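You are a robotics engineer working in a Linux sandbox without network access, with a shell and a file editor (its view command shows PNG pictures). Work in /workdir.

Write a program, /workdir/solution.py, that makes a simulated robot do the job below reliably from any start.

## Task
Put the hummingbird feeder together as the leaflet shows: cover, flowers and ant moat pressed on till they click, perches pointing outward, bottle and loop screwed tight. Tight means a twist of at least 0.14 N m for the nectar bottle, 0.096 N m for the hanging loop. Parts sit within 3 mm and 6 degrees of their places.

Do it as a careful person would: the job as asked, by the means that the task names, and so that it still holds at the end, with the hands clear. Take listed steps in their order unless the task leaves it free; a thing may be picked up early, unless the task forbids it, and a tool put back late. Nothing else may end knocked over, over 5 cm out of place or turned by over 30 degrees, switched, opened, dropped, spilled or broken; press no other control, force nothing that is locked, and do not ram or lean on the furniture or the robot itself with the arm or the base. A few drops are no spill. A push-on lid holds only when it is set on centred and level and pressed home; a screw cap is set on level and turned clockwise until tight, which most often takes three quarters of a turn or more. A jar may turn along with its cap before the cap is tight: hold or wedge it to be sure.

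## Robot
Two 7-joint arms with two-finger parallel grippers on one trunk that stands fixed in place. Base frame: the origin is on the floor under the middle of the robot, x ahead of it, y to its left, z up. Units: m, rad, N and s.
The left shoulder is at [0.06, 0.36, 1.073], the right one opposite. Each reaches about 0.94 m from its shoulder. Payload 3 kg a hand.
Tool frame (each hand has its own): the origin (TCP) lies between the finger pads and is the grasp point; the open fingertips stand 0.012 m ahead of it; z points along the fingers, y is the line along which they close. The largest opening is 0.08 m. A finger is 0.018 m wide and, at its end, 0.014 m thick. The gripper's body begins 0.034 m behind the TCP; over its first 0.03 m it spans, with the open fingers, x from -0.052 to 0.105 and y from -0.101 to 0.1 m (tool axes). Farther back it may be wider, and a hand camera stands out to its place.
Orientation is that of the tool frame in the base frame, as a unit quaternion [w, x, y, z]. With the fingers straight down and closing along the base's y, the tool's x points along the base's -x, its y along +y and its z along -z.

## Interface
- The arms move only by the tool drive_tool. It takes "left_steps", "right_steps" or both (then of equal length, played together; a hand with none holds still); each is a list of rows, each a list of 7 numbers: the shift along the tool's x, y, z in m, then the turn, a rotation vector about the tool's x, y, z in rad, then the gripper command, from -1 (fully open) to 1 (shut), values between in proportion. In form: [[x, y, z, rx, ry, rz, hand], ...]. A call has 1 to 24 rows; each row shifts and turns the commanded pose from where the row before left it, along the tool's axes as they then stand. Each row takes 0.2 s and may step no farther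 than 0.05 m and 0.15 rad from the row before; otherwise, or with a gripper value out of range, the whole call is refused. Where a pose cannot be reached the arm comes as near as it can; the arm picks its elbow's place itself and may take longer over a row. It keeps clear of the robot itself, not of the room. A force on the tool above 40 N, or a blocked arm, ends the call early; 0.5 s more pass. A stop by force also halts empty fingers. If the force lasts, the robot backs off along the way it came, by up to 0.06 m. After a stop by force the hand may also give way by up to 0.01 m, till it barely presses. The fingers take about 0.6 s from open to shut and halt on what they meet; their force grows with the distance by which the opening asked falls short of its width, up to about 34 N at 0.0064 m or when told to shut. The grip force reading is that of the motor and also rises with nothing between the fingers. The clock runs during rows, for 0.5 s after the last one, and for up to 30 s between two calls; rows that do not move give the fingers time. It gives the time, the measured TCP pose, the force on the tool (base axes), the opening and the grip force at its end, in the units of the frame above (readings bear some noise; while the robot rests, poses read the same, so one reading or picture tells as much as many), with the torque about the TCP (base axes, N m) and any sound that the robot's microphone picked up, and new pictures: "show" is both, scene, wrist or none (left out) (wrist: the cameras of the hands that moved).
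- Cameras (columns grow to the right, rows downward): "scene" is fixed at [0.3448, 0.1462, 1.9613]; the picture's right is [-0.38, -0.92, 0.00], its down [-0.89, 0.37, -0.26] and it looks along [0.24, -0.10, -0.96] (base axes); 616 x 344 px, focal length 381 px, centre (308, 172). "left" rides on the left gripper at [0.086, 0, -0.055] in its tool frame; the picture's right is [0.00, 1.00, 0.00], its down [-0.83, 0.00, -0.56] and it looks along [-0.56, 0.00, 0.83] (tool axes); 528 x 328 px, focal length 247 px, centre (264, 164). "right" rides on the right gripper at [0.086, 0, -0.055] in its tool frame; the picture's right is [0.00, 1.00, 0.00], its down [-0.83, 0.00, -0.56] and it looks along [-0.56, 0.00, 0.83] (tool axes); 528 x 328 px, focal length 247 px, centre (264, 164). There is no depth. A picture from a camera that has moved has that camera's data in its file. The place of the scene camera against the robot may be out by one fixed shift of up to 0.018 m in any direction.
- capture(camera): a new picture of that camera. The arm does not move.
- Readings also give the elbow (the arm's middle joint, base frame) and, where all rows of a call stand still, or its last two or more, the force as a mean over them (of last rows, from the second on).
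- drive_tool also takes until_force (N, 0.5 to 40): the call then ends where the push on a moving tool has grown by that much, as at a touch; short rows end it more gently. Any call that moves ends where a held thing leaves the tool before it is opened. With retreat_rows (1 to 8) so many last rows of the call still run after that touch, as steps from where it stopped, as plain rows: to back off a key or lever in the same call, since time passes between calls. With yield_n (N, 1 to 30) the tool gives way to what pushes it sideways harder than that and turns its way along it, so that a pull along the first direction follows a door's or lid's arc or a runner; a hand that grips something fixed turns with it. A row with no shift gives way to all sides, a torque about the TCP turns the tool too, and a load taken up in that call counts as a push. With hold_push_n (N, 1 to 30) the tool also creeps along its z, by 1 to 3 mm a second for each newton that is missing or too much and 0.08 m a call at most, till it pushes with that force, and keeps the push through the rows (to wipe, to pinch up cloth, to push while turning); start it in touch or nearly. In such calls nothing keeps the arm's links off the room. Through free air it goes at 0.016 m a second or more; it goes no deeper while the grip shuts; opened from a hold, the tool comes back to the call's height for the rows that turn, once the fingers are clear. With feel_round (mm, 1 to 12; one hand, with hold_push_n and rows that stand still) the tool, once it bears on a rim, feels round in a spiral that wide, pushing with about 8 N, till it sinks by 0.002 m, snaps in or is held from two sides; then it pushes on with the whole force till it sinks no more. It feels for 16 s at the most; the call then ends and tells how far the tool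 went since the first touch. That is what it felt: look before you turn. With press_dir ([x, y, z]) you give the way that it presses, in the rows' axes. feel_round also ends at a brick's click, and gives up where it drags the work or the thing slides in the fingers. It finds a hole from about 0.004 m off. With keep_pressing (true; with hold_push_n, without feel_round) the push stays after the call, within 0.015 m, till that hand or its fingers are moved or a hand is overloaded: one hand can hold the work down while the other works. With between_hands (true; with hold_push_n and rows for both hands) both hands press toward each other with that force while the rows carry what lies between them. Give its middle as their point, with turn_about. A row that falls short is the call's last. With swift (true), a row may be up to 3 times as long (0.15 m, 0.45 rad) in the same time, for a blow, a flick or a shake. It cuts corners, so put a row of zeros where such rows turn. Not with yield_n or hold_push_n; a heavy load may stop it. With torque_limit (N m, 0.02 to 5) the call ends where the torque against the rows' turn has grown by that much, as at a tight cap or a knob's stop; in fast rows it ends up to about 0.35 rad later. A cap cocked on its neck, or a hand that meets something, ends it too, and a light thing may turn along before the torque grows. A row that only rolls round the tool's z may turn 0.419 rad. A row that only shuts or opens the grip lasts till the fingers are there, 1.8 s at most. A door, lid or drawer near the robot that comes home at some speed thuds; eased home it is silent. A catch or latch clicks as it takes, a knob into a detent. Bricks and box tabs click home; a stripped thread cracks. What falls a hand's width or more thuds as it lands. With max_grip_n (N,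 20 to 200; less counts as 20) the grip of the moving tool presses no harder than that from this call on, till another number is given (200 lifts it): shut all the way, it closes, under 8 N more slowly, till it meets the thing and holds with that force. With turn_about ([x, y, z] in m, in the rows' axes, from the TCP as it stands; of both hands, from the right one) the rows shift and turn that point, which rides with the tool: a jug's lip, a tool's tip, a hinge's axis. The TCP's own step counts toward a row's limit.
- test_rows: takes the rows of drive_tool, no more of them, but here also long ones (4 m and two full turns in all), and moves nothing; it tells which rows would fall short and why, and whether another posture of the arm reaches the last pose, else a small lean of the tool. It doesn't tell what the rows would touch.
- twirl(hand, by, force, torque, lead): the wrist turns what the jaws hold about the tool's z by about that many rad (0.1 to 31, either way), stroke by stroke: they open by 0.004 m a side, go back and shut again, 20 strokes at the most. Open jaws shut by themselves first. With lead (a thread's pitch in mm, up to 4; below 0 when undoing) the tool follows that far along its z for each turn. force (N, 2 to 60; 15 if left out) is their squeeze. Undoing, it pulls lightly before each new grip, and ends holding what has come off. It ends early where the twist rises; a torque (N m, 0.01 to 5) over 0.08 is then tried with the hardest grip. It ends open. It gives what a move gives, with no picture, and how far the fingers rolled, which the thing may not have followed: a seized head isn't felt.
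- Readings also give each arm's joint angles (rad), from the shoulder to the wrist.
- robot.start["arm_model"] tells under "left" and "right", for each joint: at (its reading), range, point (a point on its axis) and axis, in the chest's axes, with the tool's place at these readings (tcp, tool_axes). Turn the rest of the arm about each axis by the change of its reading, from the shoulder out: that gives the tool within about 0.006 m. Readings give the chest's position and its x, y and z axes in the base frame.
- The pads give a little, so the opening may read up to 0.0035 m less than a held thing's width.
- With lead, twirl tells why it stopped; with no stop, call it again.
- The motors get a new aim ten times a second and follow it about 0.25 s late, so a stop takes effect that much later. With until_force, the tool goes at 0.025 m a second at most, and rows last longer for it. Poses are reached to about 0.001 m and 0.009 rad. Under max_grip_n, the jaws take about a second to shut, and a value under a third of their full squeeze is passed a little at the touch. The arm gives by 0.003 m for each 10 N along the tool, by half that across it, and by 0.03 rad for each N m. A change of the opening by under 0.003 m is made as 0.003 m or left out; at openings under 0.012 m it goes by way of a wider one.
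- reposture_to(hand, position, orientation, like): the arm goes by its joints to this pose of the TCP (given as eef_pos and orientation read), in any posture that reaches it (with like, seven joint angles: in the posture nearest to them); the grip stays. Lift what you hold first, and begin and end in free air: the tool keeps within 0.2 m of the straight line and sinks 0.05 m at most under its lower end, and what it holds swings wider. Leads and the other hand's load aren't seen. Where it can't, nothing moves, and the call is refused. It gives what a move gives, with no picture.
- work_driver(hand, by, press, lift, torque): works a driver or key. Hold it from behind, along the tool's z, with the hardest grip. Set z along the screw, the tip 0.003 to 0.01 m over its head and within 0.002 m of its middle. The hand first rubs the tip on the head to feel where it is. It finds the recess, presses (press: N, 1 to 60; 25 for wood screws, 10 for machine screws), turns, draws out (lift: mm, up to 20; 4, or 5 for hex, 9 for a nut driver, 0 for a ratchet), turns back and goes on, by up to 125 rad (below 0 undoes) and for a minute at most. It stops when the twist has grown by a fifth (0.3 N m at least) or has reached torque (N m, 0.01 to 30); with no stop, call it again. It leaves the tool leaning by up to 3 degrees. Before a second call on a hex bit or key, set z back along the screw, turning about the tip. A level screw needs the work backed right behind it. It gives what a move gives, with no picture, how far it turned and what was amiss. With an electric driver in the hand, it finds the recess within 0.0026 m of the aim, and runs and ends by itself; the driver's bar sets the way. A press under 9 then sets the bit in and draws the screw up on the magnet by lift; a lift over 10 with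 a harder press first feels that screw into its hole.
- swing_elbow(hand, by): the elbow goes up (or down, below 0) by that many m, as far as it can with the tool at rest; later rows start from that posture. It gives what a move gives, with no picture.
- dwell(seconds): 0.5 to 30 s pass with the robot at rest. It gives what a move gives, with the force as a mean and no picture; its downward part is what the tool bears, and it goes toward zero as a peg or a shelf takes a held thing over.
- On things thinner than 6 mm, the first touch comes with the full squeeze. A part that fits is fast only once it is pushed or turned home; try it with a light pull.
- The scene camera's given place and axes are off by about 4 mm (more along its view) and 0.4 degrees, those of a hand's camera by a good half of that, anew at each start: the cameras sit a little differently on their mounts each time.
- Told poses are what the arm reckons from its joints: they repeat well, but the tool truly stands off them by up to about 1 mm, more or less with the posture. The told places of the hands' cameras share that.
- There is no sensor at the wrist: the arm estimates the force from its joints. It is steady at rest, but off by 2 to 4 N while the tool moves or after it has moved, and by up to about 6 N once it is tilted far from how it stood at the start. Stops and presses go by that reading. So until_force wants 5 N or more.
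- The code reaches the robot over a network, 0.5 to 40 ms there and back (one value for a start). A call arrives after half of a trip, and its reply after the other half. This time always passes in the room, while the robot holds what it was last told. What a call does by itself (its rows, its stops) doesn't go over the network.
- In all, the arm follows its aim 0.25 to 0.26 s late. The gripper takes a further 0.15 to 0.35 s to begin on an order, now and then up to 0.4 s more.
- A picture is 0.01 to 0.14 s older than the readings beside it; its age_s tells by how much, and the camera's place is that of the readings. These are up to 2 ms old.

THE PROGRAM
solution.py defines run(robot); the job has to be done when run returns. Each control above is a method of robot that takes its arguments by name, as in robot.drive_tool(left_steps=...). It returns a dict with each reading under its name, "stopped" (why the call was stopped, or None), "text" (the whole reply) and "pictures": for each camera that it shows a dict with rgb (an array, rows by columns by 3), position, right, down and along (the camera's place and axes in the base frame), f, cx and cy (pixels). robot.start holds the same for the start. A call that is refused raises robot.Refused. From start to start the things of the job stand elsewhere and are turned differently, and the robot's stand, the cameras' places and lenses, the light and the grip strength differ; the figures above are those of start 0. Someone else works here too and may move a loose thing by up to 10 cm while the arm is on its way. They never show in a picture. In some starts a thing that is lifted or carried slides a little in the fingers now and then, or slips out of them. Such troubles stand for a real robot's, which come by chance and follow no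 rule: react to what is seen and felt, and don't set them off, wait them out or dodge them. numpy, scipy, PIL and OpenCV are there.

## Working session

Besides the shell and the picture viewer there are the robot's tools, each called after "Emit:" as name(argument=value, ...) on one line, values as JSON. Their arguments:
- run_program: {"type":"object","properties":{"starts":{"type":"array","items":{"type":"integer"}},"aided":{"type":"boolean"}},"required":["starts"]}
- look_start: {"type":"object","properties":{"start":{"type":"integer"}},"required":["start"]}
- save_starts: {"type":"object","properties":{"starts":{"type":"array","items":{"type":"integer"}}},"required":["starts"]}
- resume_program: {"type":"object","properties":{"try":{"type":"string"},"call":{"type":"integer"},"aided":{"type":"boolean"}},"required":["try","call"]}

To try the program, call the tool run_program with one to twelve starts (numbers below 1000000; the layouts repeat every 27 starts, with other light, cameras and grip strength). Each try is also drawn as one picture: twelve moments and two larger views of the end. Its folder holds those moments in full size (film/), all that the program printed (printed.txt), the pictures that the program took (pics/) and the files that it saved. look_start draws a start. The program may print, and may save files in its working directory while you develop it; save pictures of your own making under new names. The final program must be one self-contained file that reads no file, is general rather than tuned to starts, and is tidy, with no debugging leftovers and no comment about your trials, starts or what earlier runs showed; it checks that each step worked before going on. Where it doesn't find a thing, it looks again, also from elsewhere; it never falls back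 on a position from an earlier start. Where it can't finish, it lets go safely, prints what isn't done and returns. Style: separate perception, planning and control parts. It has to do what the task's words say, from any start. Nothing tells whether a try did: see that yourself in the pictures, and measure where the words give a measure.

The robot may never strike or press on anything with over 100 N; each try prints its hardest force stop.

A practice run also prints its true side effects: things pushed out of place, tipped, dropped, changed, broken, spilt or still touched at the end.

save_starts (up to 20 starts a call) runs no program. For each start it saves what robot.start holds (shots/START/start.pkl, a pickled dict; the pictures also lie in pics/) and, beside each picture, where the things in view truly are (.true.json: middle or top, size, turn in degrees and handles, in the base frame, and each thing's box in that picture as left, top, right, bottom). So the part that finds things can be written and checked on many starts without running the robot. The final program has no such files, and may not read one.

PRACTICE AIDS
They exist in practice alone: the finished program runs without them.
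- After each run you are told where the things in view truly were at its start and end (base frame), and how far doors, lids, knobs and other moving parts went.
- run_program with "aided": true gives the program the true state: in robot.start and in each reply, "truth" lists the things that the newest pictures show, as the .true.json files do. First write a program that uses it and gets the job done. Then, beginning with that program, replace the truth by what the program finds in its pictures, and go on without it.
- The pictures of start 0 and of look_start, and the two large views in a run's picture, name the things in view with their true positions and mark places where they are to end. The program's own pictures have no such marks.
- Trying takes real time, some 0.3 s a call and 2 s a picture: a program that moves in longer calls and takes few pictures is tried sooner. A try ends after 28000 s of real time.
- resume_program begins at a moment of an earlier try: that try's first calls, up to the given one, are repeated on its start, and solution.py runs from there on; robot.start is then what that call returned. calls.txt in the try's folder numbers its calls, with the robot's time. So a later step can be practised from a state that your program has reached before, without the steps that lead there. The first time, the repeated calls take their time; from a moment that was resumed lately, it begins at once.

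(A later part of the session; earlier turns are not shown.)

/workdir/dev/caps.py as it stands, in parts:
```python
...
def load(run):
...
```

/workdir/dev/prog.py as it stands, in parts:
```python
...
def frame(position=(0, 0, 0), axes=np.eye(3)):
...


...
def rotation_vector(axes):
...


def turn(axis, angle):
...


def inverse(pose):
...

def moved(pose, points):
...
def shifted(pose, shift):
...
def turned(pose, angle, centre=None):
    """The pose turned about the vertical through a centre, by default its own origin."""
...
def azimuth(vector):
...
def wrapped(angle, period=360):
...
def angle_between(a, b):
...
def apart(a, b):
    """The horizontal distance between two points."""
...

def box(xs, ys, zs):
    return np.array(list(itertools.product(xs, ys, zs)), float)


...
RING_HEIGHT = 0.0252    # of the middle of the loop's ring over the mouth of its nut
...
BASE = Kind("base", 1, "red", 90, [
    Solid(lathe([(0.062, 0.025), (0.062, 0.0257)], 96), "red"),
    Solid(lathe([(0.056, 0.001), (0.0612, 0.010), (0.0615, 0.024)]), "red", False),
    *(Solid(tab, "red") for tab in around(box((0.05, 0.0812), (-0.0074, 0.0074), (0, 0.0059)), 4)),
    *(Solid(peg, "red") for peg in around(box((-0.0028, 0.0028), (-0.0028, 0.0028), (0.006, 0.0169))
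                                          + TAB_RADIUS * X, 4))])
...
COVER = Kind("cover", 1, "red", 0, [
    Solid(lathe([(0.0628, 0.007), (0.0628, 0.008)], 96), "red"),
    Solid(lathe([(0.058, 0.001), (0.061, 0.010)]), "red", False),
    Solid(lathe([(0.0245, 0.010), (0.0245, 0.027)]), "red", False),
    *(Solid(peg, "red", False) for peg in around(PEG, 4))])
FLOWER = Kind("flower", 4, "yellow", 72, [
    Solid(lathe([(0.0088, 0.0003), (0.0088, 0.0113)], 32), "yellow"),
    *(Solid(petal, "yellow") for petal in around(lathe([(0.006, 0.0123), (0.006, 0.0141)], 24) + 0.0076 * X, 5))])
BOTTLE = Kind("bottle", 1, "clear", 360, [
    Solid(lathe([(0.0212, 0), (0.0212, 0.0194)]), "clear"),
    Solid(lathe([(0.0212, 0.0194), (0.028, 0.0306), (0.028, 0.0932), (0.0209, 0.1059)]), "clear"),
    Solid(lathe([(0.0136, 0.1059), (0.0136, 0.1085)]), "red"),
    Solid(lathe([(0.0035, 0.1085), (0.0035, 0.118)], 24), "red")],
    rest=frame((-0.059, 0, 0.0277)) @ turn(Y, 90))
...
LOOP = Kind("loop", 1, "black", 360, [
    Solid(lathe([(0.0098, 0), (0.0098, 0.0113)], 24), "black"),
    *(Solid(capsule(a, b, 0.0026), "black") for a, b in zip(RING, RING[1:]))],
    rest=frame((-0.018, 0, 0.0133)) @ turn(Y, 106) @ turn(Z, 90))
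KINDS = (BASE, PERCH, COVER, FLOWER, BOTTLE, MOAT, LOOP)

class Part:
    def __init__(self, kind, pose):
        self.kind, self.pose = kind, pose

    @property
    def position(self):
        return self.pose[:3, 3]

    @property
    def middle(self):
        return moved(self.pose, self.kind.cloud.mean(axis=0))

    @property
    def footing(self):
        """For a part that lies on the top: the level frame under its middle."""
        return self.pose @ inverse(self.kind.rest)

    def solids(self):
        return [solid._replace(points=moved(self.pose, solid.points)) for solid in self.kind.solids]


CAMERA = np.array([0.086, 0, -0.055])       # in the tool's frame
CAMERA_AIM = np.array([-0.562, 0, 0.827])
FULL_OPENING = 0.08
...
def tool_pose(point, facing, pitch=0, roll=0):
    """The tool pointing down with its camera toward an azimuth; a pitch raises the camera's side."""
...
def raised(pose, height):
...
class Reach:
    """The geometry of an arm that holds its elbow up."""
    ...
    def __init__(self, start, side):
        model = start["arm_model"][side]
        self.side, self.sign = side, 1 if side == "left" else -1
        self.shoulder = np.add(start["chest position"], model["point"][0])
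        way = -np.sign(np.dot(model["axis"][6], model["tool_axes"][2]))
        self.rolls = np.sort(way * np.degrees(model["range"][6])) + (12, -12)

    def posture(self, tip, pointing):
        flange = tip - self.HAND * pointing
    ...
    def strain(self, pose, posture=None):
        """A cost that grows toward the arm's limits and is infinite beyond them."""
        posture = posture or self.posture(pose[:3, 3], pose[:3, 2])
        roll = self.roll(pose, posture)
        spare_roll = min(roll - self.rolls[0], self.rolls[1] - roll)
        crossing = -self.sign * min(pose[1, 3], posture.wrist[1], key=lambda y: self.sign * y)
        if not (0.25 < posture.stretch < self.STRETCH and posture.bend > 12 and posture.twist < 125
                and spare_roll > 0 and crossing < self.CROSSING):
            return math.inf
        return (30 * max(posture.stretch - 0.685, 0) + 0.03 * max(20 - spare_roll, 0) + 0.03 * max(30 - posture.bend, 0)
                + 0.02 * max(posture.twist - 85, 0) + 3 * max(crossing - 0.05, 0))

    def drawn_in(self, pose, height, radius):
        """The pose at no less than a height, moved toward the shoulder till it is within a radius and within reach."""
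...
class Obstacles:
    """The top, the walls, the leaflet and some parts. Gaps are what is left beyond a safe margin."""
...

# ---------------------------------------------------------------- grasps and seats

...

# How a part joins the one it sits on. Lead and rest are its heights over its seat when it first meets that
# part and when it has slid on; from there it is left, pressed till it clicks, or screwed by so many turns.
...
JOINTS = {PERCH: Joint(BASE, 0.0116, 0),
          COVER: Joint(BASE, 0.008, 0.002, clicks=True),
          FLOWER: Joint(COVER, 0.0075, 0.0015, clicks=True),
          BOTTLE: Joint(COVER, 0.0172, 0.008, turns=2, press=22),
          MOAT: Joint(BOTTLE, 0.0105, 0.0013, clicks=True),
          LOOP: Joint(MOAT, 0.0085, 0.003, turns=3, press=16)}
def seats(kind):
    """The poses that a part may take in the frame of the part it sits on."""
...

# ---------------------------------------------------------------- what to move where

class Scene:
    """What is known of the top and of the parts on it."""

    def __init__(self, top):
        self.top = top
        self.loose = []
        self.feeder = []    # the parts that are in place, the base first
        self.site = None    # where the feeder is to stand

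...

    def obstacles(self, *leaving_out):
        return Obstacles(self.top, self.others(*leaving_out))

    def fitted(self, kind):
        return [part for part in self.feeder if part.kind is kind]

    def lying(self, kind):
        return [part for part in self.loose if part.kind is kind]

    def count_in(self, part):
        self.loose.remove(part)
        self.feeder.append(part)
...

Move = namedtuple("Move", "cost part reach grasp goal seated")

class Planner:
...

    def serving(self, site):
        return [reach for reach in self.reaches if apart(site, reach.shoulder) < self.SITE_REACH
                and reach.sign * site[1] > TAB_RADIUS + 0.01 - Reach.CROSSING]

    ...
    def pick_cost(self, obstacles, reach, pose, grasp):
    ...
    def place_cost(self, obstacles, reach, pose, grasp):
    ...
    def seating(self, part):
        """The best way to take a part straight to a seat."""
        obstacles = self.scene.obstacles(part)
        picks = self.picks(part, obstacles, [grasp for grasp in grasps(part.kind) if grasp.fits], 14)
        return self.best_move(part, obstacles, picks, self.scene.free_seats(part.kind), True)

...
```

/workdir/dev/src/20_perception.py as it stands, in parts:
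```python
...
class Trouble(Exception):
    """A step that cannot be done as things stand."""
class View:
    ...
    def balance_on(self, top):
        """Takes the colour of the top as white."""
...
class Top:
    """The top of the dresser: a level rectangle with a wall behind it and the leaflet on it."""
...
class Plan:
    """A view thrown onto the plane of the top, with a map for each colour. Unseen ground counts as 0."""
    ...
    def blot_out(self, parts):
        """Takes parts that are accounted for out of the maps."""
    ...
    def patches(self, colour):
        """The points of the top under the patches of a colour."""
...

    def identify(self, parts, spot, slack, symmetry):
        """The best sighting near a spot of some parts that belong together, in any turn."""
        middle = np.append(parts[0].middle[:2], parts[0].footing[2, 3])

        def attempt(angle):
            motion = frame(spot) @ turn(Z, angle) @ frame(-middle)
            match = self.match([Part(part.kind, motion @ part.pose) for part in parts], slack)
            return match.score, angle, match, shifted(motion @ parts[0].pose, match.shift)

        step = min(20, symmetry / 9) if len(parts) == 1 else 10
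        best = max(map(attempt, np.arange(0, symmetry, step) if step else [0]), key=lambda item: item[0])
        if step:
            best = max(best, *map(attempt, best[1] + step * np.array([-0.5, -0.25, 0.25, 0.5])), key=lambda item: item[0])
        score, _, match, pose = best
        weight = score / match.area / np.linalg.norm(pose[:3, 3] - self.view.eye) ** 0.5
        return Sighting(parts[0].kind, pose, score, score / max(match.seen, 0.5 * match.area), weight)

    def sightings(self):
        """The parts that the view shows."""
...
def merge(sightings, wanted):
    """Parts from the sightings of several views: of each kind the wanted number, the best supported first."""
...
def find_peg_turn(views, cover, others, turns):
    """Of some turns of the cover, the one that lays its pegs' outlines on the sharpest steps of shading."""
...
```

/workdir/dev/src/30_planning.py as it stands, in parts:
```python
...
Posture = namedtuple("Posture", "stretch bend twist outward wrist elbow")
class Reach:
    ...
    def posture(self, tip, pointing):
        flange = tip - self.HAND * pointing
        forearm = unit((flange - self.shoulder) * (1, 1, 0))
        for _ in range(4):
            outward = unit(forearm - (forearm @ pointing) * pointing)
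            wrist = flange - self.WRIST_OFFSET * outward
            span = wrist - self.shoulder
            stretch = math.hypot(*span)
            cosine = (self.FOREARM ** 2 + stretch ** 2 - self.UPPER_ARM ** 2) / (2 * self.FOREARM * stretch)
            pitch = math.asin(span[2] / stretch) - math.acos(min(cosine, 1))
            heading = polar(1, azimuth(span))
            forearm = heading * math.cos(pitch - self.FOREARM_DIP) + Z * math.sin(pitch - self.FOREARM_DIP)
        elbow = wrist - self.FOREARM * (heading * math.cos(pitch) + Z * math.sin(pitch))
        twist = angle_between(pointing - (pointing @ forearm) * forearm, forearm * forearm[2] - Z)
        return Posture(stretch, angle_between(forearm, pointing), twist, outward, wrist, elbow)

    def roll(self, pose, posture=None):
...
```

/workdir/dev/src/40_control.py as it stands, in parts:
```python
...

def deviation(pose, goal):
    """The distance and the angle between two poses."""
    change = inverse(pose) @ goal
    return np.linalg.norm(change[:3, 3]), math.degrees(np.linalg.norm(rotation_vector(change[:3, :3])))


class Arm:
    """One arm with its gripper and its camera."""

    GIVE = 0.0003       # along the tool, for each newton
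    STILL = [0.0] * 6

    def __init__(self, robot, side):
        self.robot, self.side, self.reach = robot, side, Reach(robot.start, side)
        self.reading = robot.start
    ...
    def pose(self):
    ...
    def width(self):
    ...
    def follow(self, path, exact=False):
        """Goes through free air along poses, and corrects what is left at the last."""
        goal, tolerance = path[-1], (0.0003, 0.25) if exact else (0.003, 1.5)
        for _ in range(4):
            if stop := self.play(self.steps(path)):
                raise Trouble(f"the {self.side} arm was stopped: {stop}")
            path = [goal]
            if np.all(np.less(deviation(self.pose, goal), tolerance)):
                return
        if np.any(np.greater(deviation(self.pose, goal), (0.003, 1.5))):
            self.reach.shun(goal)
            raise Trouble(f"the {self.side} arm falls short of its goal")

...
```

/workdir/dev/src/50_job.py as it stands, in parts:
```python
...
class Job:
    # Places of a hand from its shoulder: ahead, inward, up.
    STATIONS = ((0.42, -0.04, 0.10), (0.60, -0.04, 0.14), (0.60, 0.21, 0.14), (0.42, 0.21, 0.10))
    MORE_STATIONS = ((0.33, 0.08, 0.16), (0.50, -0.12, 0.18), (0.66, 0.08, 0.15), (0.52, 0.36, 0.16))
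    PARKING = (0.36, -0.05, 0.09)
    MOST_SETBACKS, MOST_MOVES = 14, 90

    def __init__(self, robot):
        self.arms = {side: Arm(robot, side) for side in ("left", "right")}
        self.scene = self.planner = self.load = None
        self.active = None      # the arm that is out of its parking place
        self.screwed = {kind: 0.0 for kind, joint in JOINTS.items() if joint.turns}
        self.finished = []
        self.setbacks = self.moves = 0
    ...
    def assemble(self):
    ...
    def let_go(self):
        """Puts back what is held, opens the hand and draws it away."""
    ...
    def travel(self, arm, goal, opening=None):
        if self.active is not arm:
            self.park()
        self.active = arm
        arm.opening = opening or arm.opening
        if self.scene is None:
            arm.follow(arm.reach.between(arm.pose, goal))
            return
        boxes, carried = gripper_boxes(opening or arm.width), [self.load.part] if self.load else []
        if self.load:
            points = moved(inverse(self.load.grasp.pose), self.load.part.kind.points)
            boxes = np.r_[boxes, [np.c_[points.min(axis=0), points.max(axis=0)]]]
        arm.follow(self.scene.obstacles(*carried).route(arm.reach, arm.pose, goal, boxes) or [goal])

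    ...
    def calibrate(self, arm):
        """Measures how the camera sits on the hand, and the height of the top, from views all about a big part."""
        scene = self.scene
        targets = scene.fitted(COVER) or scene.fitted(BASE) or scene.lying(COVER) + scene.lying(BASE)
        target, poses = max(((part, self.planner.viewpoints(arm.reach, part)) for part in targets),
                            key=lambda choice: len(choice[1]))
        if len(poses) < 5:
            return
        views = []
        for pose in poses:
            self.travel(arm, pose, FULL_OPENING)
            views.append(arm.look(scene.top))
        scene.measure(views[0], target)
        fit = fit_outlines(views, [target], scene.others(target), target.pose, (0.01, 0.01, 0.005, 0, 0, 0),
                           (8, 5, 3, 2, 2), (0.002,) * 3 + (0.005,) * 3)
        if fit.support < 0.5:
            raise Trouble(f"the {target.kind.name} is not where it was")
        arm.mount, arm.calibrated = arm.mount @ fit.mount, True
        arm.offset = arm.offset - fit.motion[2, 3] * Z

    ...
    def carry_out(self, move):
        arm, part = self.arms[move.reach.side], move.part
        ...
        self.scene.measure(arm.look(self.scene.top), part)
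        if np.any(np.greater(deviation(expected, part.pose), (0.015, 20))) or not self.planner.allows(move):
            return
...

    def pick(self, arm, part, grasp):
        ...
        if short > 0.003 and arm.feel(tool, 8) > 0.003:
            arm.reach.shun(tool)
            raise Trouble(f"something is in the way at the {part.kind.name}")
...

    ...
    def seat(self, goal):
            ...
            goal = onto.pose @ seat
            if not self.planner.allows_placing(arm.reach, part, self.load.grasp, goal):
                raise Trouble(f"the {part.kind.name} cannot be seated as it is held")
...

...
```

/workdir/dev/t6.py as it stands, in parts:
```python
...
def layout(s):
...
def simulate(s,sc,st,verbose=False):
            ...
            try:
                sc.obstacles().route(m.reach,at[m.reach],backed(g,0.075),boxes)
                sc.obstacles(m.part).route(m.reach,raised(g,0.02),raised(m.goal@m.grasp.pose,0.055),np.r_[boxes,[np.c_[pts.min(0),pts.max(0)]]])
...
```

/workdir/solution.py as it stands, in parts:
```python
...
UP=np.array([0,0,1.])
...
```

```bash
cd /workdir/dev; python - <<'E'
p30='src/30_planning.py'; s=open(p30).read()
# joints and seats go to the description of the kit
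a=s.index("# How a part joins the one it sits on."); b=s.index("# ---------------------------------------------------------------- what to move where")
joints=s[a:b]; s=s[:a]+'''# The grip from above for screwing: the height of the TCP over the part's origin, the opening and the width.
TopGrip = namedtuple("TopGrip", "height opening width")
TOP_GRIPS = {BOTTLE: TopGrip(0.090, 0.075, 0.0546), LOOP: TopGrip(RING_HEIGHT + 0.003, 0.045, 0.006)}


'''+s[b:]
s=s.replace("# ---------------------------------------------------------------- grasps and seats","# ---------------------------------------------------------------- grasps")
a=s.index("class Scene:"); b=s.index("Move = namedtuple")
s=s[:a]+s[b:]
s=s.replace("self.scene.obstacles(","self.obstacles(").replace("self.scene.free_seats(","self.free_seats(")
s=s.replace('''    def serving(self, site):''','''    def obstacles(self, *leaving_out):
        return Obstacles(self.scene.top, self.scene.others(*leaving_out))

    def free_seats(self, kind):
        scene = self.scene
        if kind is BASE:    # its tabs square to the edges of the top
            return [frame(scene.site, scene.top.pose[:3, :3]) @ turn(Z, angle) for angle in range(0, 360, 90)]
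        poses = [scene.fitted(JOINTS[kind].onto)[0].pose @ seat for seat in seats(kind)]
        return [pose for pose in poses if all(apart(pose[:3, 3], part.position) > 0.02 for part in scene.fitted(kind))]

    def serving(self, site):''')
s=s.replace('''        self.rolls = np.sort(way * np.degrees(model["range"][6])) + (12, -12)
''','''        self.rolls = np.sort(way * np.degrees(model["range"][6])) + (12, -12)
        self.shunned = []   # poses at which something went wrong
''').replace('''+ 0.02 * max(posture.twist - 85, 0) + 3 * max(crossing - 0.05, 0))
''','''+ 0.02 * max(posture.twist - 85, 0) + 3 * max(crossing - 0.05, 0)
                + sum(2 for other in self.shunned if within(pose, other, 0.02, 8)))
''')
s=s.rstrip()+'''

    def allows(self, move):
        """Whether a planned move is still possible."""
        obstacles = self.obstacles(move.part)
        return (self.pick_cost(obstacles, move.reach, move.part.pose, move.grasp)
                + self.place_cost(obstacles, move.reach, move.goal, move.grasp)) < math.inf

    def viewpoints(self, reach, part):
        """Poses from which the camera sees a part from several sides, slants and distances."""
        obstacles, poses = self.obstacles(), []
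        toward_arm = azimuth(reach.shoulder - part.position)
        for roll, pitch, distance in ((-80, 0, 0.17), (-40, -25, 0.22), (0, 0, 0.26), (0, -35, 0.17), (50, 20, 0.18),
                                      (110, 0, 0.22), (170, 0, 0.17), (170, 35, 0.22)):
            choice = [tool_pose(part.middle, toward_arm + roll, pitch + lean) @ frame(-CAMERA - further * CAMERA_AIM)
                      for further in (distance, distance + 0.05) for lean in (0, 12, -12)]
            poses += itertools.islice((pose for pose in choice if obstacles.cost(
                reach, [pose, raised(pose, -0.015)], FULL_OPENING) < 1), 1)
        return poses

    def screwing(self, part, preferred):
        """The arm and the tool's first pose for half a turn of a standing part."""
        obstacles, grip, best = self.obstacles(part), TOP_GRIPS[part.kind], (math.inf, None, None)
        facings = azimuth(part.pose[:3, 0]) + np.arange(0, 360, 180 if part.kind is LOOP else 20)
        for reach, facing in itertools.product(self.reaches, facings):
            tool = tool_pose(part.position + grip.height * Z, facing)
            stroke = [turned(tool, -angle) for angle in range(0, 181, 20)]
            cost = obstacles.cost(reach, stroke + [raised(tool, 0.035)], grip.opening) + (reach is not preferred)
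            if cost < best[0] and reach.roll(stroke[-1]) < reach.roll(tool):
                best = cost, reach, tool
        if best[0] == math.inf:
            raise Trouble(f"no arm can turn the {part.kind.name}")
        return best[1:]


'''
open(p30,'w').write(s)

p='src/10_parts.py'; s=open(p).read()
s=s.replace("\n\nclass Part:","\n"+joints+"class Part:")
open(p,'w').write(s)

p='src/00_geometry.py'; s=open(p).read()
s=s.replace('''def box(xs''','''def within(pose, other, distance, angle):
    change = inverse(pose) @ other
    return np.linalg.norm(change[:3, 3]) < distance and np.linalg.norm(rotation_vector(change[:3, :3])) < math.radians(angle)


def box(xs''')
open(p,'w').write(s)

p='src/40_control.py'; s=open(p).read()
a=s.index("def deviation"); b=s.index("class Arm")
s=s[:a]+s[b:]
s=s.replace("np.all(np.less(deviation(self.pose, goal), tolerance))","within(self.pose, goal, *tolerance)").replace("np.any(np.greater(deviation(self.pose, goal), (0.003, 1.5)))","not within(self.pose, goal, 0.003, 1.5)").replace("self.reach.shun(goal)","self.reach.shunned.append(goal)")
open(p,'w').write(s)

p='src/50_job.py'; s=open(p).read()
s=s.replace("np.any(np.greater(deviation(expected, part.pose), (0.015, 20))) or not self.planner.allows(move)","not (within(expected, part.pose, 0.015, 20) and self.planner.allows(move))")
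s=s.replace("arm.reach.shun(tool)","arm.reach.shunned.append(tool)").replace("self.scene.obstacles(*carried)","self.planner.obstacles(*carried)")
s=s.replace("not self.planner.allows_placing(arm.reach, part, self.load.grasp, goal)","self.planner.place_cost(self.planner.obstacles(part), arm.reach, goal, self.load.grasp) == math.inf")
s=s.replace("        scene.measure(views[0], target)\n","        (scene.measure if target in scene.loose else scene.measure_feeder)(views[0], target)\n")
open(p,'w').write(s)

p='src/20_perception.py'; s=open(p).read()
a=s.index("    def identify(self"); b=s.index("        score, _, match, pose = best")
s=s[:a]+'''    def identify(self, parts, spot, slack, span):
        """The best sighting near a spot of some parts that belong together, turned within a span."""
        middle = parts[0].middle

        def attempt(angle):
            motion = frame((*spot[:2], middle[2] + self.top.height - parts[0].footing[2, 3])) @ turn(Z, angle) @ frame(-middle)
            match = self.match([Part(part.kind, motion @ part.pose) for part in parts], slack)
            return match.score, angle, match, shifted(motion @ parts[0].pose, match.shift)

        step = min(20 if len(parts) == 1 else 10, span / 8)
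        best = max(map(attempt, np.arange(-span / 2, span / 2, step) if span else [0]), key=lambda item: item[0])
        if span:
            best = max(best, *map(attempt, best[1] + step * np.array([-0.5, -0.25, 0.25, 0.5])), key=lambda item: item[0])
'''+s[b:]
s=s.rstrip()+'''


def measure_held(view, part, tool, others):
    """The pose of a part between the fingers: as it was gripped, or else as it has slid since."""
    for spread, reaches in (((0.001, 0.0003, 0.0006, 0.004, 0.01, 0.004), (4, 3, 2, 2)),
                            ((0.005, 0.0005, 0.005, 0.02, 0.2, 0.05), (16, 12, 8, 5, 3, 2, 2))):
        fit = fit_outlines([view], [part], others, tool, spread, reaches)
        if fit.support > 0.45 or fit.points < 20:
            return fit.motion @ part.pose
    raise Trouble(f"the {part.kind.name} has shifted between the fingers")


# ---------------------------------------------------------------- keeping track of the parts

class Scene:
    """What is known of the top and of the parts on it."""

    def __init__(self, top):
        self.top = top
        self.loose = []
        self.feeder = []    # the parts that are in place, the base first
        self.site = None    # where the feeder is to stand

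    def others(self, *parts):
        return [part for part in self.loose + self.feeder if part not in parts]

    def fitted(self, *kinds):
        return [part for part in self.feeder if part.kind in kinds]

    def lying(self, kind):
        return [part for part in self.loose if part.kind is kind]

    def count_in(self, part):
        self.loose.remove(part)
        self.feeder.append(part)

    def move_feeder(self, motion):
        for part in self.feeder:
            part.pose = motion @ part.pose
        self.site = self.feeder[0].position

    def take_stock(self, views):
        """Finds the feeder and all loose parts in views from above."""
        for view in views:
            view.balance_on(self.top)
        plans = [Plan(view, self.top) for view in views]
        if self.feeder:
            sighting = max((plan.identify(self.feeder, spot, 0.03, 90) for plan in plans
                            for spot in [self.site, *plan.patches("red")]), key=lambda item: item.weight)
            self.move_feeder(sighting.pose @ inverse(self.feeder[0].pose))
            for plan in plans:
                plan.blot_out(self.feeder)
        wanted = {kind: kind.count - len(self.fitted(kind)) for kind in KINDS}
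        self.loose = merge([sighting for plan in plans for sighting in plan.sightings()], wanted)
        if missing := [kind.name for kind in KINDS if len(self.lying(kind)) < wanted[kind]]:
            raise Trouble(f"not in sight: {', '.join(missing)}")

    def measure(self, view, part):
        """Measures the pose of a lying part from close by, and corrects the places of its neighbours."""
        kind, others = part.kind, self.others(part)
        plan = Plan(view, self.top, [solid.points for fitted in self.feeder for solid in fitted.solids()])
        for other in self.loose:
            if other is not part and apart(other.middle, part.middle) < 0.2:
                match = plan.match([other], 0.012)
                if match.seen > 0.8 * match.area and match.score > 0.4 * match.area and np.linalg.norm(match.shift) > 0.002:
                    other.pose = shifted(other.pose, match.shift)
        sighting = plan.identify([part], part.middle, 0.018, kind.symmetry)
        guesses = [Part(kind, sighting.pose)]
        if kind is LOOP:
            guesses.append(Part(kind, turned(sighting.pose, 180, guesses[0].footing[:3, 3])))
        fit, guess = max(((fit_outlines([view], [guess], others, guess.footing), guess) for guess in guesses),
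                         key=lambda item: item[0].support)
        if sighting.quality < 0.15 or fit.support < 0.45:
            raise Trouble(f"the {kind.name} is not where it was")
        part.pose = fit.motion @ guess.pose
        if kind is COVER:
            part.pose = turned(part.pose, find_peg_turn([view], part, others, np.arange(-45.0, 45.0))[0])

    def measure_feeder(self, view, guide, held=()):
        """Measures where the feeder stands, going by one of its parts; tells by how much it has turned."""
        base, before = self.feeder[0], self.feeder[0].pose
        if guide.kind in (BASE, COVER):
            plan = Plan(view, self.top, [solid.points for part in held for solid in part.solids()])
            sighting = plan.identify(self.feeder, base.position, 0.012, 60)
            motion = sighting.pose @ inverse(before)
            if sighting.quality > 0.3 and not within(before, sighting.pose, 0.003, 4):
                self.move_feeder(motion)
            parts, spread = self.fitted(BASE, COVER, FLOWER), (0.003, 0.003, 0, 0, 0, 0.05)
        else:
            parts, spread = [guide], (0.003, 0.003, 0.0003, 0, 0, 0)
        fit = fit_outlines([view], parts, self.others(*parts), guide.pose, spread)
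        if fit.points > 30:
            if fit.support < 0.3:
                self.move_feeder(before @ inverse(base.pose))
                raise Trouble("the feeder is not where it was")
            self.move_feeder(fit.motion)
        return azimuth((base.pose @ inverse(before))[:3, 0])


'''
open(p,'w').write(s)
E
cat > tail.py <<'E'


# ---- development logging
import pickle, time, base64, traceback
LOG = dict(calls=0, job=None, truth=[], n=0, t0=time.time())
RESUME = None
def P(*a): print('[%d]' % LOG['calls'], *a, flush=True)
class Spy:
    def __init__(s, robot): s.r = robot; s.start = robot.start; s.Refused = robot.Refused
    def __getattr__(s, name):
        def call(**k):
            r = getattr(s.r, name)(**k); LOG['calls'] += 1
            if name == 'capture':
                LOG['truth'] = r.get('truth', []); LOG['n'] += 1
            else:
                extra = [l[:170] for l in r['text'].split('\n') if not l.startswith(('clock', 'left_', 'right_', 'chest', 'left joints', 'right joints')) and 'changed by as much' not in l]
                if extra: P('   text', extra)
                for h in ('left', 'right'):
                    if h + '_steps' in k and LOG['job']:
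                        arm = LOG['job'].arms[h]; w, *xyz = r[h + '_orientation']; R = Rotation.from_quat([*xyz, w]).as_matrix()
                        e = arm.reach.posture(np.array(r[h + '_eef_pos']), R[:, 2]).elbow - r[h + '_elbow']
                        if np.linalg.norm(e) > 0.12: P('   elbow off', h, e.round(2))
            return r
        return call
def truth_error(part):
    T = [t for t in LOG['truth'] if part.kind.name in t['name']]
    if not T: return ''
    c = moved(part.pose, (part.kind.points.min(0) + part.kind.points.max(0)) / 2)
    t = min(T, key=lambda t: np.linalg.norm(c - t['centre']))
    ref = part.pose[:3, 0] if part.pose[2, 2] > 0.8 else part.footing[:3, 0]
    yaw = t['yaw'] + {FLOWER: -90, BOTTLE: 180, LOOP: -90 if part.pose[2, 2] < 0.8 else 0}.get(part.kind, 0)
    return 'err %s yaw %.1f tilt %.0f/%d' % (((c - t['centre']) * 1e3).round(1), wrapped(azimuth(ref) - yaw, 90 if part.kind is COVER else part.kind.symmetry or 1), angle_between(part.pose[:3, 2], Z), t['tilt'])
_fit = fit_outlines
def fit_outlines(views, parts, others, pivot, *a, **k):
    f = _fit(views, parts, others, pivot, *a, **k); LOG.setdefault('fits', []).append('%.2f/%d' % (f.support, f.points)); return f
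def fits(): return ' '.join(LOG.pop('fits', [])[-3:])
def dump(tag, *objects):
    out = []
    for o in objects:
        if isinstance(o, View): o = ('view', LOG['n'], o.focal, o.centre, o.camera, o.fingers, o.white, cv2.imencode('.png', o.rgb)[1])
        elif isinstance(o, Part): o = ('part', o.kind.name, o.pose)
        elif isinstance(o, Scene): o = ('scene', (o.top.pose, *o.top.size, o.top.leaflet), [(p.kind.name, p.pose) for p in o.loose], [(p.kind.name, p.pose) for p in o.feeder], o.site)
        out.append(o)
    pickle.dump((out, LOG['truth']), open('d%04d_%s.pkl' % (LOG['calls'], tag), 'wb'))
def wrap(cls, name, before=None, after=None):
    f = getattr(cls, name); static = isinstance(cls.__dict__[name], staticmethod)
    def g(*a, **k):
        if before: before(*a, **k)
        try: r = f(*a, **k)
        except Trouble as e: P('  !', name, e, fits()); raise
        if after: after(r, *a, **k)
        return r
    setattr(cls, name, staticmethod(g) if static else g)
def state(job):
    s = job.scene
    return dict(top=(s.top.pose, *s.top.size, s.top.leaflet), loose=[(p.kind.name, p.pose) for p in s.loose], feeder=[(p.kind.name, p.pose) for p in s.feeder], site=s.site,
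                arms={h: (a.opening, a.calibrated, a.mount, a.offset) for h, a in job.arms.items()}, active=job.active and job.active.side,
                screwed={k.name: v for k, v in job.screwed.items()}, finished=[k.name for k in job.finished], calls=LOG['calls'])
wrap(Job, 'advance', lambda job, kind: pickle.dump(state(job), open('s%04d.pkl' % LOG['calls'], 'wb')))
wrap(Job, 'carry_out', lambda job, m: P('MOVE', m.reach.side, m.part.kind.name, 'seat' if m.seated else 'lay', 'cost %.1f' % m.cost, m.part.middle[:2].round(3), '->', m.goal[:2, 3].round(3), 'pitch %.0f' % angle_between((m.part.pose @ m.grasp.pose)[:3, 2], -Z), 't%.0f' % (time.time() - LOG['t0'])))
wrap(Job, 'calibrate', None, lambda r, job, arm: P(' calib', arm.side, arm.calibrated, (arm.mount[:3, 3] * 1e3).round(1), (rotation_vector(arm.mount[:3, :3]) * 1e3).round(1), 'top %.4f' % (job.scene.top.height - arm.offset[2]), fits()))
wrap(Scene, 'take_stock', lambda s, views: dump('stock', s, *views), lambda r, s, views: P(' stock', 'top %.3f' % s.top.height, ' '.join('%s%s' % (p.kind.name[:3], p.middle[:2].round(2)) for p in s.loose), fits()[:0]))
wrap(Scene, 'measure', lambda s, v, p: dump('measure', s, v, p), lambda r, s, v, p: P(' measure', truth_error(p), fits()))
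wrap(Scene, 'measure_feeder', lambda s, v, g, held=(): dump('feeder', s, v, g, *held), lambda r, s, v, g, held=(): P(' feeder', g.kind.name, 'turn %.1f' % r, g.position.round(4), truth_error(g), fits()))
def _held0(job, view):
    arm, part, grasp, _ = job.load; LOG['g'] = grasp.pose; part.pose = arm.pose @ inverse(grasp.pose); dump('held', job.scene, view, part, arm.pose)
def _held1(r, job, view):
    c = inverse(job.load.grasp.pose) @ LOG['g']
    P(' held', (c[:3, 3] * 1e3).round(1), np.degrees(rotation_vector(c[:3, :3])).round(1), 'w', job.load.arm.width, truth_error(job.load.part), fits())
wrap(Job, 'check_load', _held0, _held1)
wrap(Arm, 'press', None, lambda r, arm, h, f: P('  press', f, '%.1f' % (r * 1e3), arm.clicked))
wrap(Arm, 'screw', None, lambda r, arm, a, p: P('  screw', a, 'z %.4f' % arm.pose[2, 3], 'F', arm.bearing))
def run(robot):
    job = LOG['job'] = Job(Spy(robot))
    if RESUME:
        d = pickle.loads(base64.b64decode(RESUME)); K = {k.name: k for k in KINDS}; s = job.scene = Scene(Top(*d['top'])); LOG['calls'] = d['calls']
        s.loose, s.feeder, s.site = [Part(K[n], p) for n, p in d['loose']], [Part(K[n], p) for n, p in d['feeder']], d['site']
        job.planner = Planner(s, [a.reach for a in job.arms.values()]); job.active = job.arms.get(d['active'])
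        for h, a in job.arms.items(): a.opening, a.calibrated, a.mount, a.offset = d['arms'][h]
        job.screwed = {K[n]: v for n, v in d['screwed'].items()}; job.finished = [K[n] for n in d['finished']]
        real = job.survey, job.planner.choose_site
        def once(): job.survey = real[0]
        job.survey = once; job.planner.choose_site = lambda: s.site
    try:
        job.assemble(); P('DONE setbacks', job.setbacks, 'moves', job.moves, 't%.0f' % (time.time() - LOG['t0']))
    except Trouble as trouble:
        P('GAVE UP', trouble)
        try: job.let_go()
        except Trouble as e: P('not clear', e)
E
cat > build.py <<'E'
import glob,sys,base64
src=''.join(open(f).read() for f in sorted(glob.glob('/workdir/dev/src/*.py')))
open('/workdir/dev/prog.py','w').write(src.rstrip()+'\n')
if len(sys.argv)>1:
    tail=open(sys.argv[1]).read() if sys.argv[1]!='final' else ''
    if len(sys.argv)>2: tail=tail.replace('RESUME = None','RESUME = %r'%base64.b64encode(open(sys.argv[2],'rb').read()))
    open('/workdir/solution.py','w').write(src.rstrip()+'\n'+tail)
E
sed -i 's/sc\.obstacles(/pl.obstacles(/g' t6.py
sed -i 's/MOST_SETBACKS, MOST_MOVES = 14, 90/MOST_SETBACKS, MOST_MOVES = 2, 90/' src/50_job.py
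python build.py tail.py; python -m pyflakes prog.py 2>&1 | head; OMP_NUM_THREADS=1 Q=1 python t6.py 0; OMP_NUM_THREADS=1 python - <<'E'
from t6 import *
st,sc=layout(0); R=[Reach(st,h) for h in ('left','right')]; pl=Planner(sc,R); print(R[0].rolls,R[1].rolls)
for r in R:
    for p in sc.lying(COVER)+sc.lying(BASE): print(r.side,p.kind.name,p.middle.round(2),[round(r.roll(x)) for x in pl.viewpoints(r,p)])
b=Part(BOTTLE,frame((0.65,-0.02,0.925))); r,t=pl.screwing(b,R[1]); print(r.side,r.roll(t),r.roll(turned(t,-180)))
E
```

```text
python3.13: No module named pyflakes
0 [ 0.66 -0.07] ['l', 'r'] Rcov~0.0 Rbas>0.0 Lper>0.6 Lper>0.7 Lper>1.6 Lper>1.6 Rcov>0.0 Lflo>0.7 Lflo>1.0 Lflo>1.0 Rflo>1.5 Rbot>1.7 Rmoa>0.6 Rloo>0.4 | 7s 2.1
[-197.00010676  106.9998963 ] [-106.9998963   197.00010676]
left cover [ 0.63 -0.03  0.89] [-81, -73, 0, -180, 42, 102, -190, 42]
left base [ 0.68 -0.23  0.9 ] [-61, 0, 0, 87]
right cover [ 0.63 -0.03  0.89] [-81, -75, 0, 180, 41, 113, 170, 162]
right base [ 0.68 -0.23  0.9 ] [-81, -76, 0, 180, 40, 113, 170, 162]
right 150.02872857486318 -29.97127142513679
```

```bash
cd /workdir/dev; python - <<'E'
p='src/30_planning.py'; s=open(p).read()
s=s.replace('''        return Posture(stretch, angle_between(forearm, pointing), twist, outward, wrist, elbow)
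''','''        steady = angle_between(outward, forearm - (forearm @ pointing) * pointing) < 8
        return Posture(stretch, angle_between(forearm, pointing) * steady, twist, outward, wrist, elbow)
''')
s=s.replace('''((-80, 0, 0.17), (-40, -25, 0.22), (0, 0, 0.26), (0, -35, 0.17), (50, 20, 0.18),
                                      (110, 0, 0.22), (170, 0, 0.17), (170, 35, 0.22))''','''((-80, 0, 0.17), (-80, -30, 0.2), (0, 0, 0.26), (0, 25, 0.17), (80, 25, 0.22),
                                      (80, -30, 0.17), (165, 0, 0.17), (165, -25, 0.22))''')
s=s.replace("tool_pose(part.middle, toward_arm + roll, pitch + lean)","tool_pose(part.middle, toward_arm - reach.sign * roll, pitch + lean)")
open(p,'w').write(s)
E
python build.py tail.py; OMP_NUM_THREADS=1 python - <<'E'
from t6 import *
for s in (0,5,17,9):
  st,sc=layout(s); R=[Reach(st,h) for h in ('left','right')]; pl=Planner(sc,R)
  for r in R:
    for p in sc.lying(COVER)+sc.lying(BASE): print(r.side,p.kind.name,p.middle.round(2),[round(r.roll(x)) for x in pl.viewpoints(r,p)])
E
```

```text
left cover [ 0.63 -0.03  0.89] [81, 99, 0, 0, -65, -109, -165]
left base [ 0.68 -0.23  0.9 ] [0]
right cover [ 0.63 -0.03  0.89] [-81, -101, 0, 0, 63, 111, 165, 167]
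right base [ 0.68 -0.23  0.9 ] [-81, -102, 0, 0, 62, 113, 165, 168]
left cover [ 0.73 -0.06  0.89] [88, 93, 0, -99, -162]
left base [ 0.77 -0.27  0.9 ] []
right cover [ 0.73 -0.06  0.89] [-81, -97, 0, 0, 68, 106, 165]
right base [ 0.77 -0.27  0.9 ] [-81, -98, 0, 0, 67, 107, 165]
left cover [ 0.72 -0.07  0.89] [81, 102, 0, -101, -162]
left base [ 0.74 -0.37  0.9 ] []
right cover [ 0.72 -0.07  0.89] [-81, -98, 0, 0, 67, 107, 165]
right base [ 0.74 -0.37  0.9 ] [-81, -100, 0, 0, 64, 110, 165]
left cover [0.61 0.02 0.89] [81, 101, 0, 0, -63, -112, -165, -168]
left base [ 0.65 -0.17  0.9 ] [0, -91, -162]
right cover [0.61 0.02 0.89] [-81, -100, 0, 0, 64, 111, 165]
right base [ 0.65 -0.17  0.9 ] [-81, -102, 0, 0, 62, 114, 165, 168]
```

Emit:
run_program(starts=[0], aided=true)

```text
start 0: the program ran to its end; ended at 765 s after 506 calls; force stops 0; side effects: none; picture: runs/024_start0/film.png
truly, at the start (base frame, m): feeder base middle [0.675, -0.231, 0.898], turned -169.0 degrees; feeder perch middle [0.603, 0.113, 0.893], turned -64.0 degrees; feeder perch middle [0.714, 0.215, 0.893], turned -162.0 degrees; feeder perch middle [0.598, 0.333, 0.893], turned -11.0 degrees; feeder perch middle [0.608, 0.389, 0.893], turned 5.0 degrees; feeder cover middle [0.635, -0.03, 0.898], turned 94.0 degrees; feeder flower middle [0.821, -0.099, 0.892], turned 127.0 degrees; feeder flower middle [0.652, 0.221, 0.892], turned -151.0 degrees; feeder flower middle [0.71, 0.4, 0.892], turned 16.0 degrees; feeder flower middle [0.666, 0.309, 0.892], turned 73.0 degrees; nectar bottle middle [0.894, -0.263, 0.913], turned -78.0 degrees; ant moat middle [0.874, -0.394, 0.902], turned 114.0 degrees; hanging loop middle [0.717, -0.363, 0.893], turned -82.0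 degrees; feeder leaflet middle [0.87, 0.21, 1.018], turned -90.0 degrees; gift tag drawer middle [0.708, -0.243, 0.754], slid to 0.0 (shut 0.0, open 0.28)
truly, at the end (base frame, m): feeder base middle [0.661, -0.088, 0.898], turned -17.0 degrees; feeder perch middle [0.58, -0.064, 0.899], turned 163.0 degrees; feeder perch middle [0.685, -0.007, 0.899], turned 73.0 degrees; feeder perch middle [0.742, -0.112, 0.899], turned -15.0 degrees; feeder perch middle [0.637, -0.169, 0.899], turned -105.0 degrees; feeder cover middle [0.661, -0.088, 0.92], turned -106.0 degrees; feeder flower middle [0.616, -0.075, 0.923], turned -109.0 degrees; feeder flower middle [0.674, -0.043, 0.923], turned 109.0 degrees; feeder flower middle [0.706, -0.101, 0.923], turned -177.0 degrees; feeder flower middle [0.648, -0.133, 0.923], turned 110.0 degrees; nectar bottle middle [0.661, -0.088, 0.976], turned 132.0 degrees; ant moat middle [0.874, -0.394, 0.902], turned 114.0 degrees; hanging loop middle [0.717, -0.363, 0.893], turned -82.0 degrees
truly, parts that move: gift tag drawer slides from 0 (shut) to 280 (open) mm: 0 at the start, 0 to 0 on the way, 0 at the end; ribbon drawer slides from 0 (shut) to 280 (open) mm: 0 at the start, 0 to 0 on the way, 0 at the end; streamer drawer slides from 0 (shut) to 280 (open) mm: 0 at the start, 0 to 0 on the way, 0 at the end; balloon drawer slides from 0 (shut) to 280 (open) mm: 0 at the start, 0 to 0 on the way, 0 at the end; candle drawer slides from 0 (shut) to 280 (open) mm: 0 at the start, 0 to 0 on the way, 0 at the end
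6583 -0.0877  0.906 ] err [0.3 1.3 0. ] yaw 1.3 tilt 0/0 0.77/222
[366]   press 6 5.3 False
[367]   press 9 -0.1 False
[368]    text ['heard: snap']
[368]   press 14 0.2 True
[371] MOVE left flower seat cost 1.2 [0.664 0.308] -> [ 0.657 -0.134] pitch 10 t824
[373]  measure err [-0.1 -0.1 -0.8] yaw 0.2 tilt 0/0 0.85/88
[382]  held [ 0.2  0.  -0. ] [ 0.  -0.1 -0. ] w 0.0255 err [ 0.1  0.7 -1.6] yaw -0.1 tilt 0/0 0.97/103
[382]  feeder cover turn -0.4 [ 0.6557 -0.0871  0.906 ] err [-1.3  0.9  0. ] yaw -0.0 tilt 0/0 0.57/407
[387]   press 6 -0.9 False
[388]    text ['heard: snap']
[388]   press 14 -0.8 True
[391] MOVE right bottle seat cost 1.9 [ 0.898 -0.269] -> [ 0.656 -0.087] pitch 18 t858
[395]  measure err [ 0.4 -1.9 -1.3] yaw -0.3 tilt 90/90 0.65/352
[405]  held [ 0.4 -0.2 -1.4] [-0.   0.1 -0.1] w 0.0549 err [ 0.5 -0.2 -1.3] yaw 2.3 tilt 0/0 0.95/235
[405]  feeder cover turn -0.0 [ 0.6557 -0.0871  0.906 ] err [-1.3 -1.1  0. ] yaw -0.0 tilt 0/0 0.00/0
[410]   press 6 -0.5 False
[411]   press 9 -0.7 False
[416]  feeder base turn -0.2 [ 0.6561 -0.0867  0.884 ] err [-0.9 -0.7 -1.1] yaw -0.7 tilt 0/0 0.77/375
[423]   screw 180 z 1.0120 F 20.6
[424]  feeder base turn 0.0 [ 0.6562 -0.0876  0.884 ] err [-0.8 -0.6 -1.1] yaw -0.7 tilt 0/0 0.71/407
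[429]  feeder base turn 0.3 [ 0.6573 -0.0881  0.884 ] err [-0.7 -1.1 -1.1] yaw -0.4 tilt 0/0 0.75/395
[436]   screw 180 z 1.0104 F 21.2
[437]  feeder base turn 0.1 [ 0.6566 -0.0882  0.884 ] err [-0.4 -0.2 -1.1] yaw -0.3 tilt 0/0 0.73/435
[443]  feeder base turn -0.4 [ 0.6566 -0.0879  0.884 ] err [-0.4 -0.9 -1.1] yaw -0.8 tilt 0/0 0.71/382
[450]   screw 180 z 1.0069 F 20.7
[451]  feeder base turn -0.2 [ 0.6571 -0.0878  0.884 ] err [-0.9 -0.8 -1.1] yaw -0.0 tilt 0/0 0.74/432
[456]  feeder base turn -0.0 [ 0.6582 -0.0882  0.884 ] err [ 0.2 -0.2 -1.1] yaw -0.1 tilt 0/0 0.71/398
[463]   screw 180 z 1.0059 F 21.7
[464]  feeder base turn -0.1 [ 0.6582 -0.0879  0.884 ] err [-0.8  0.1 -1.1] yaw -0.1 tilt 0/0 0.67/436
[470]  feeder base turn 0.2 [ 0.6598 -0.0889  0.884 ] err [ 0.8 -0.9 -1.1] yaw 0.1 tilt 0/0 0.63/393
[477]   screw 15 z 1.0063 F 21.2
[478]   ! measure_feeder the feeder is not where it was 0.10/365
[481]   ! advance the feeder is not where it was 
Setback: the feeder is not where it was. Looking again.
[501]  stock top 0.884 moa[ 0.87 -0.39] loo[ 0.72 -0.36] 
[503]   ! measure_feeder the feeder is not where it was 0.24/37
[503]   ! advance the feeder is not where it was 
[503] GAVE UP the feeder is not where it was
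```

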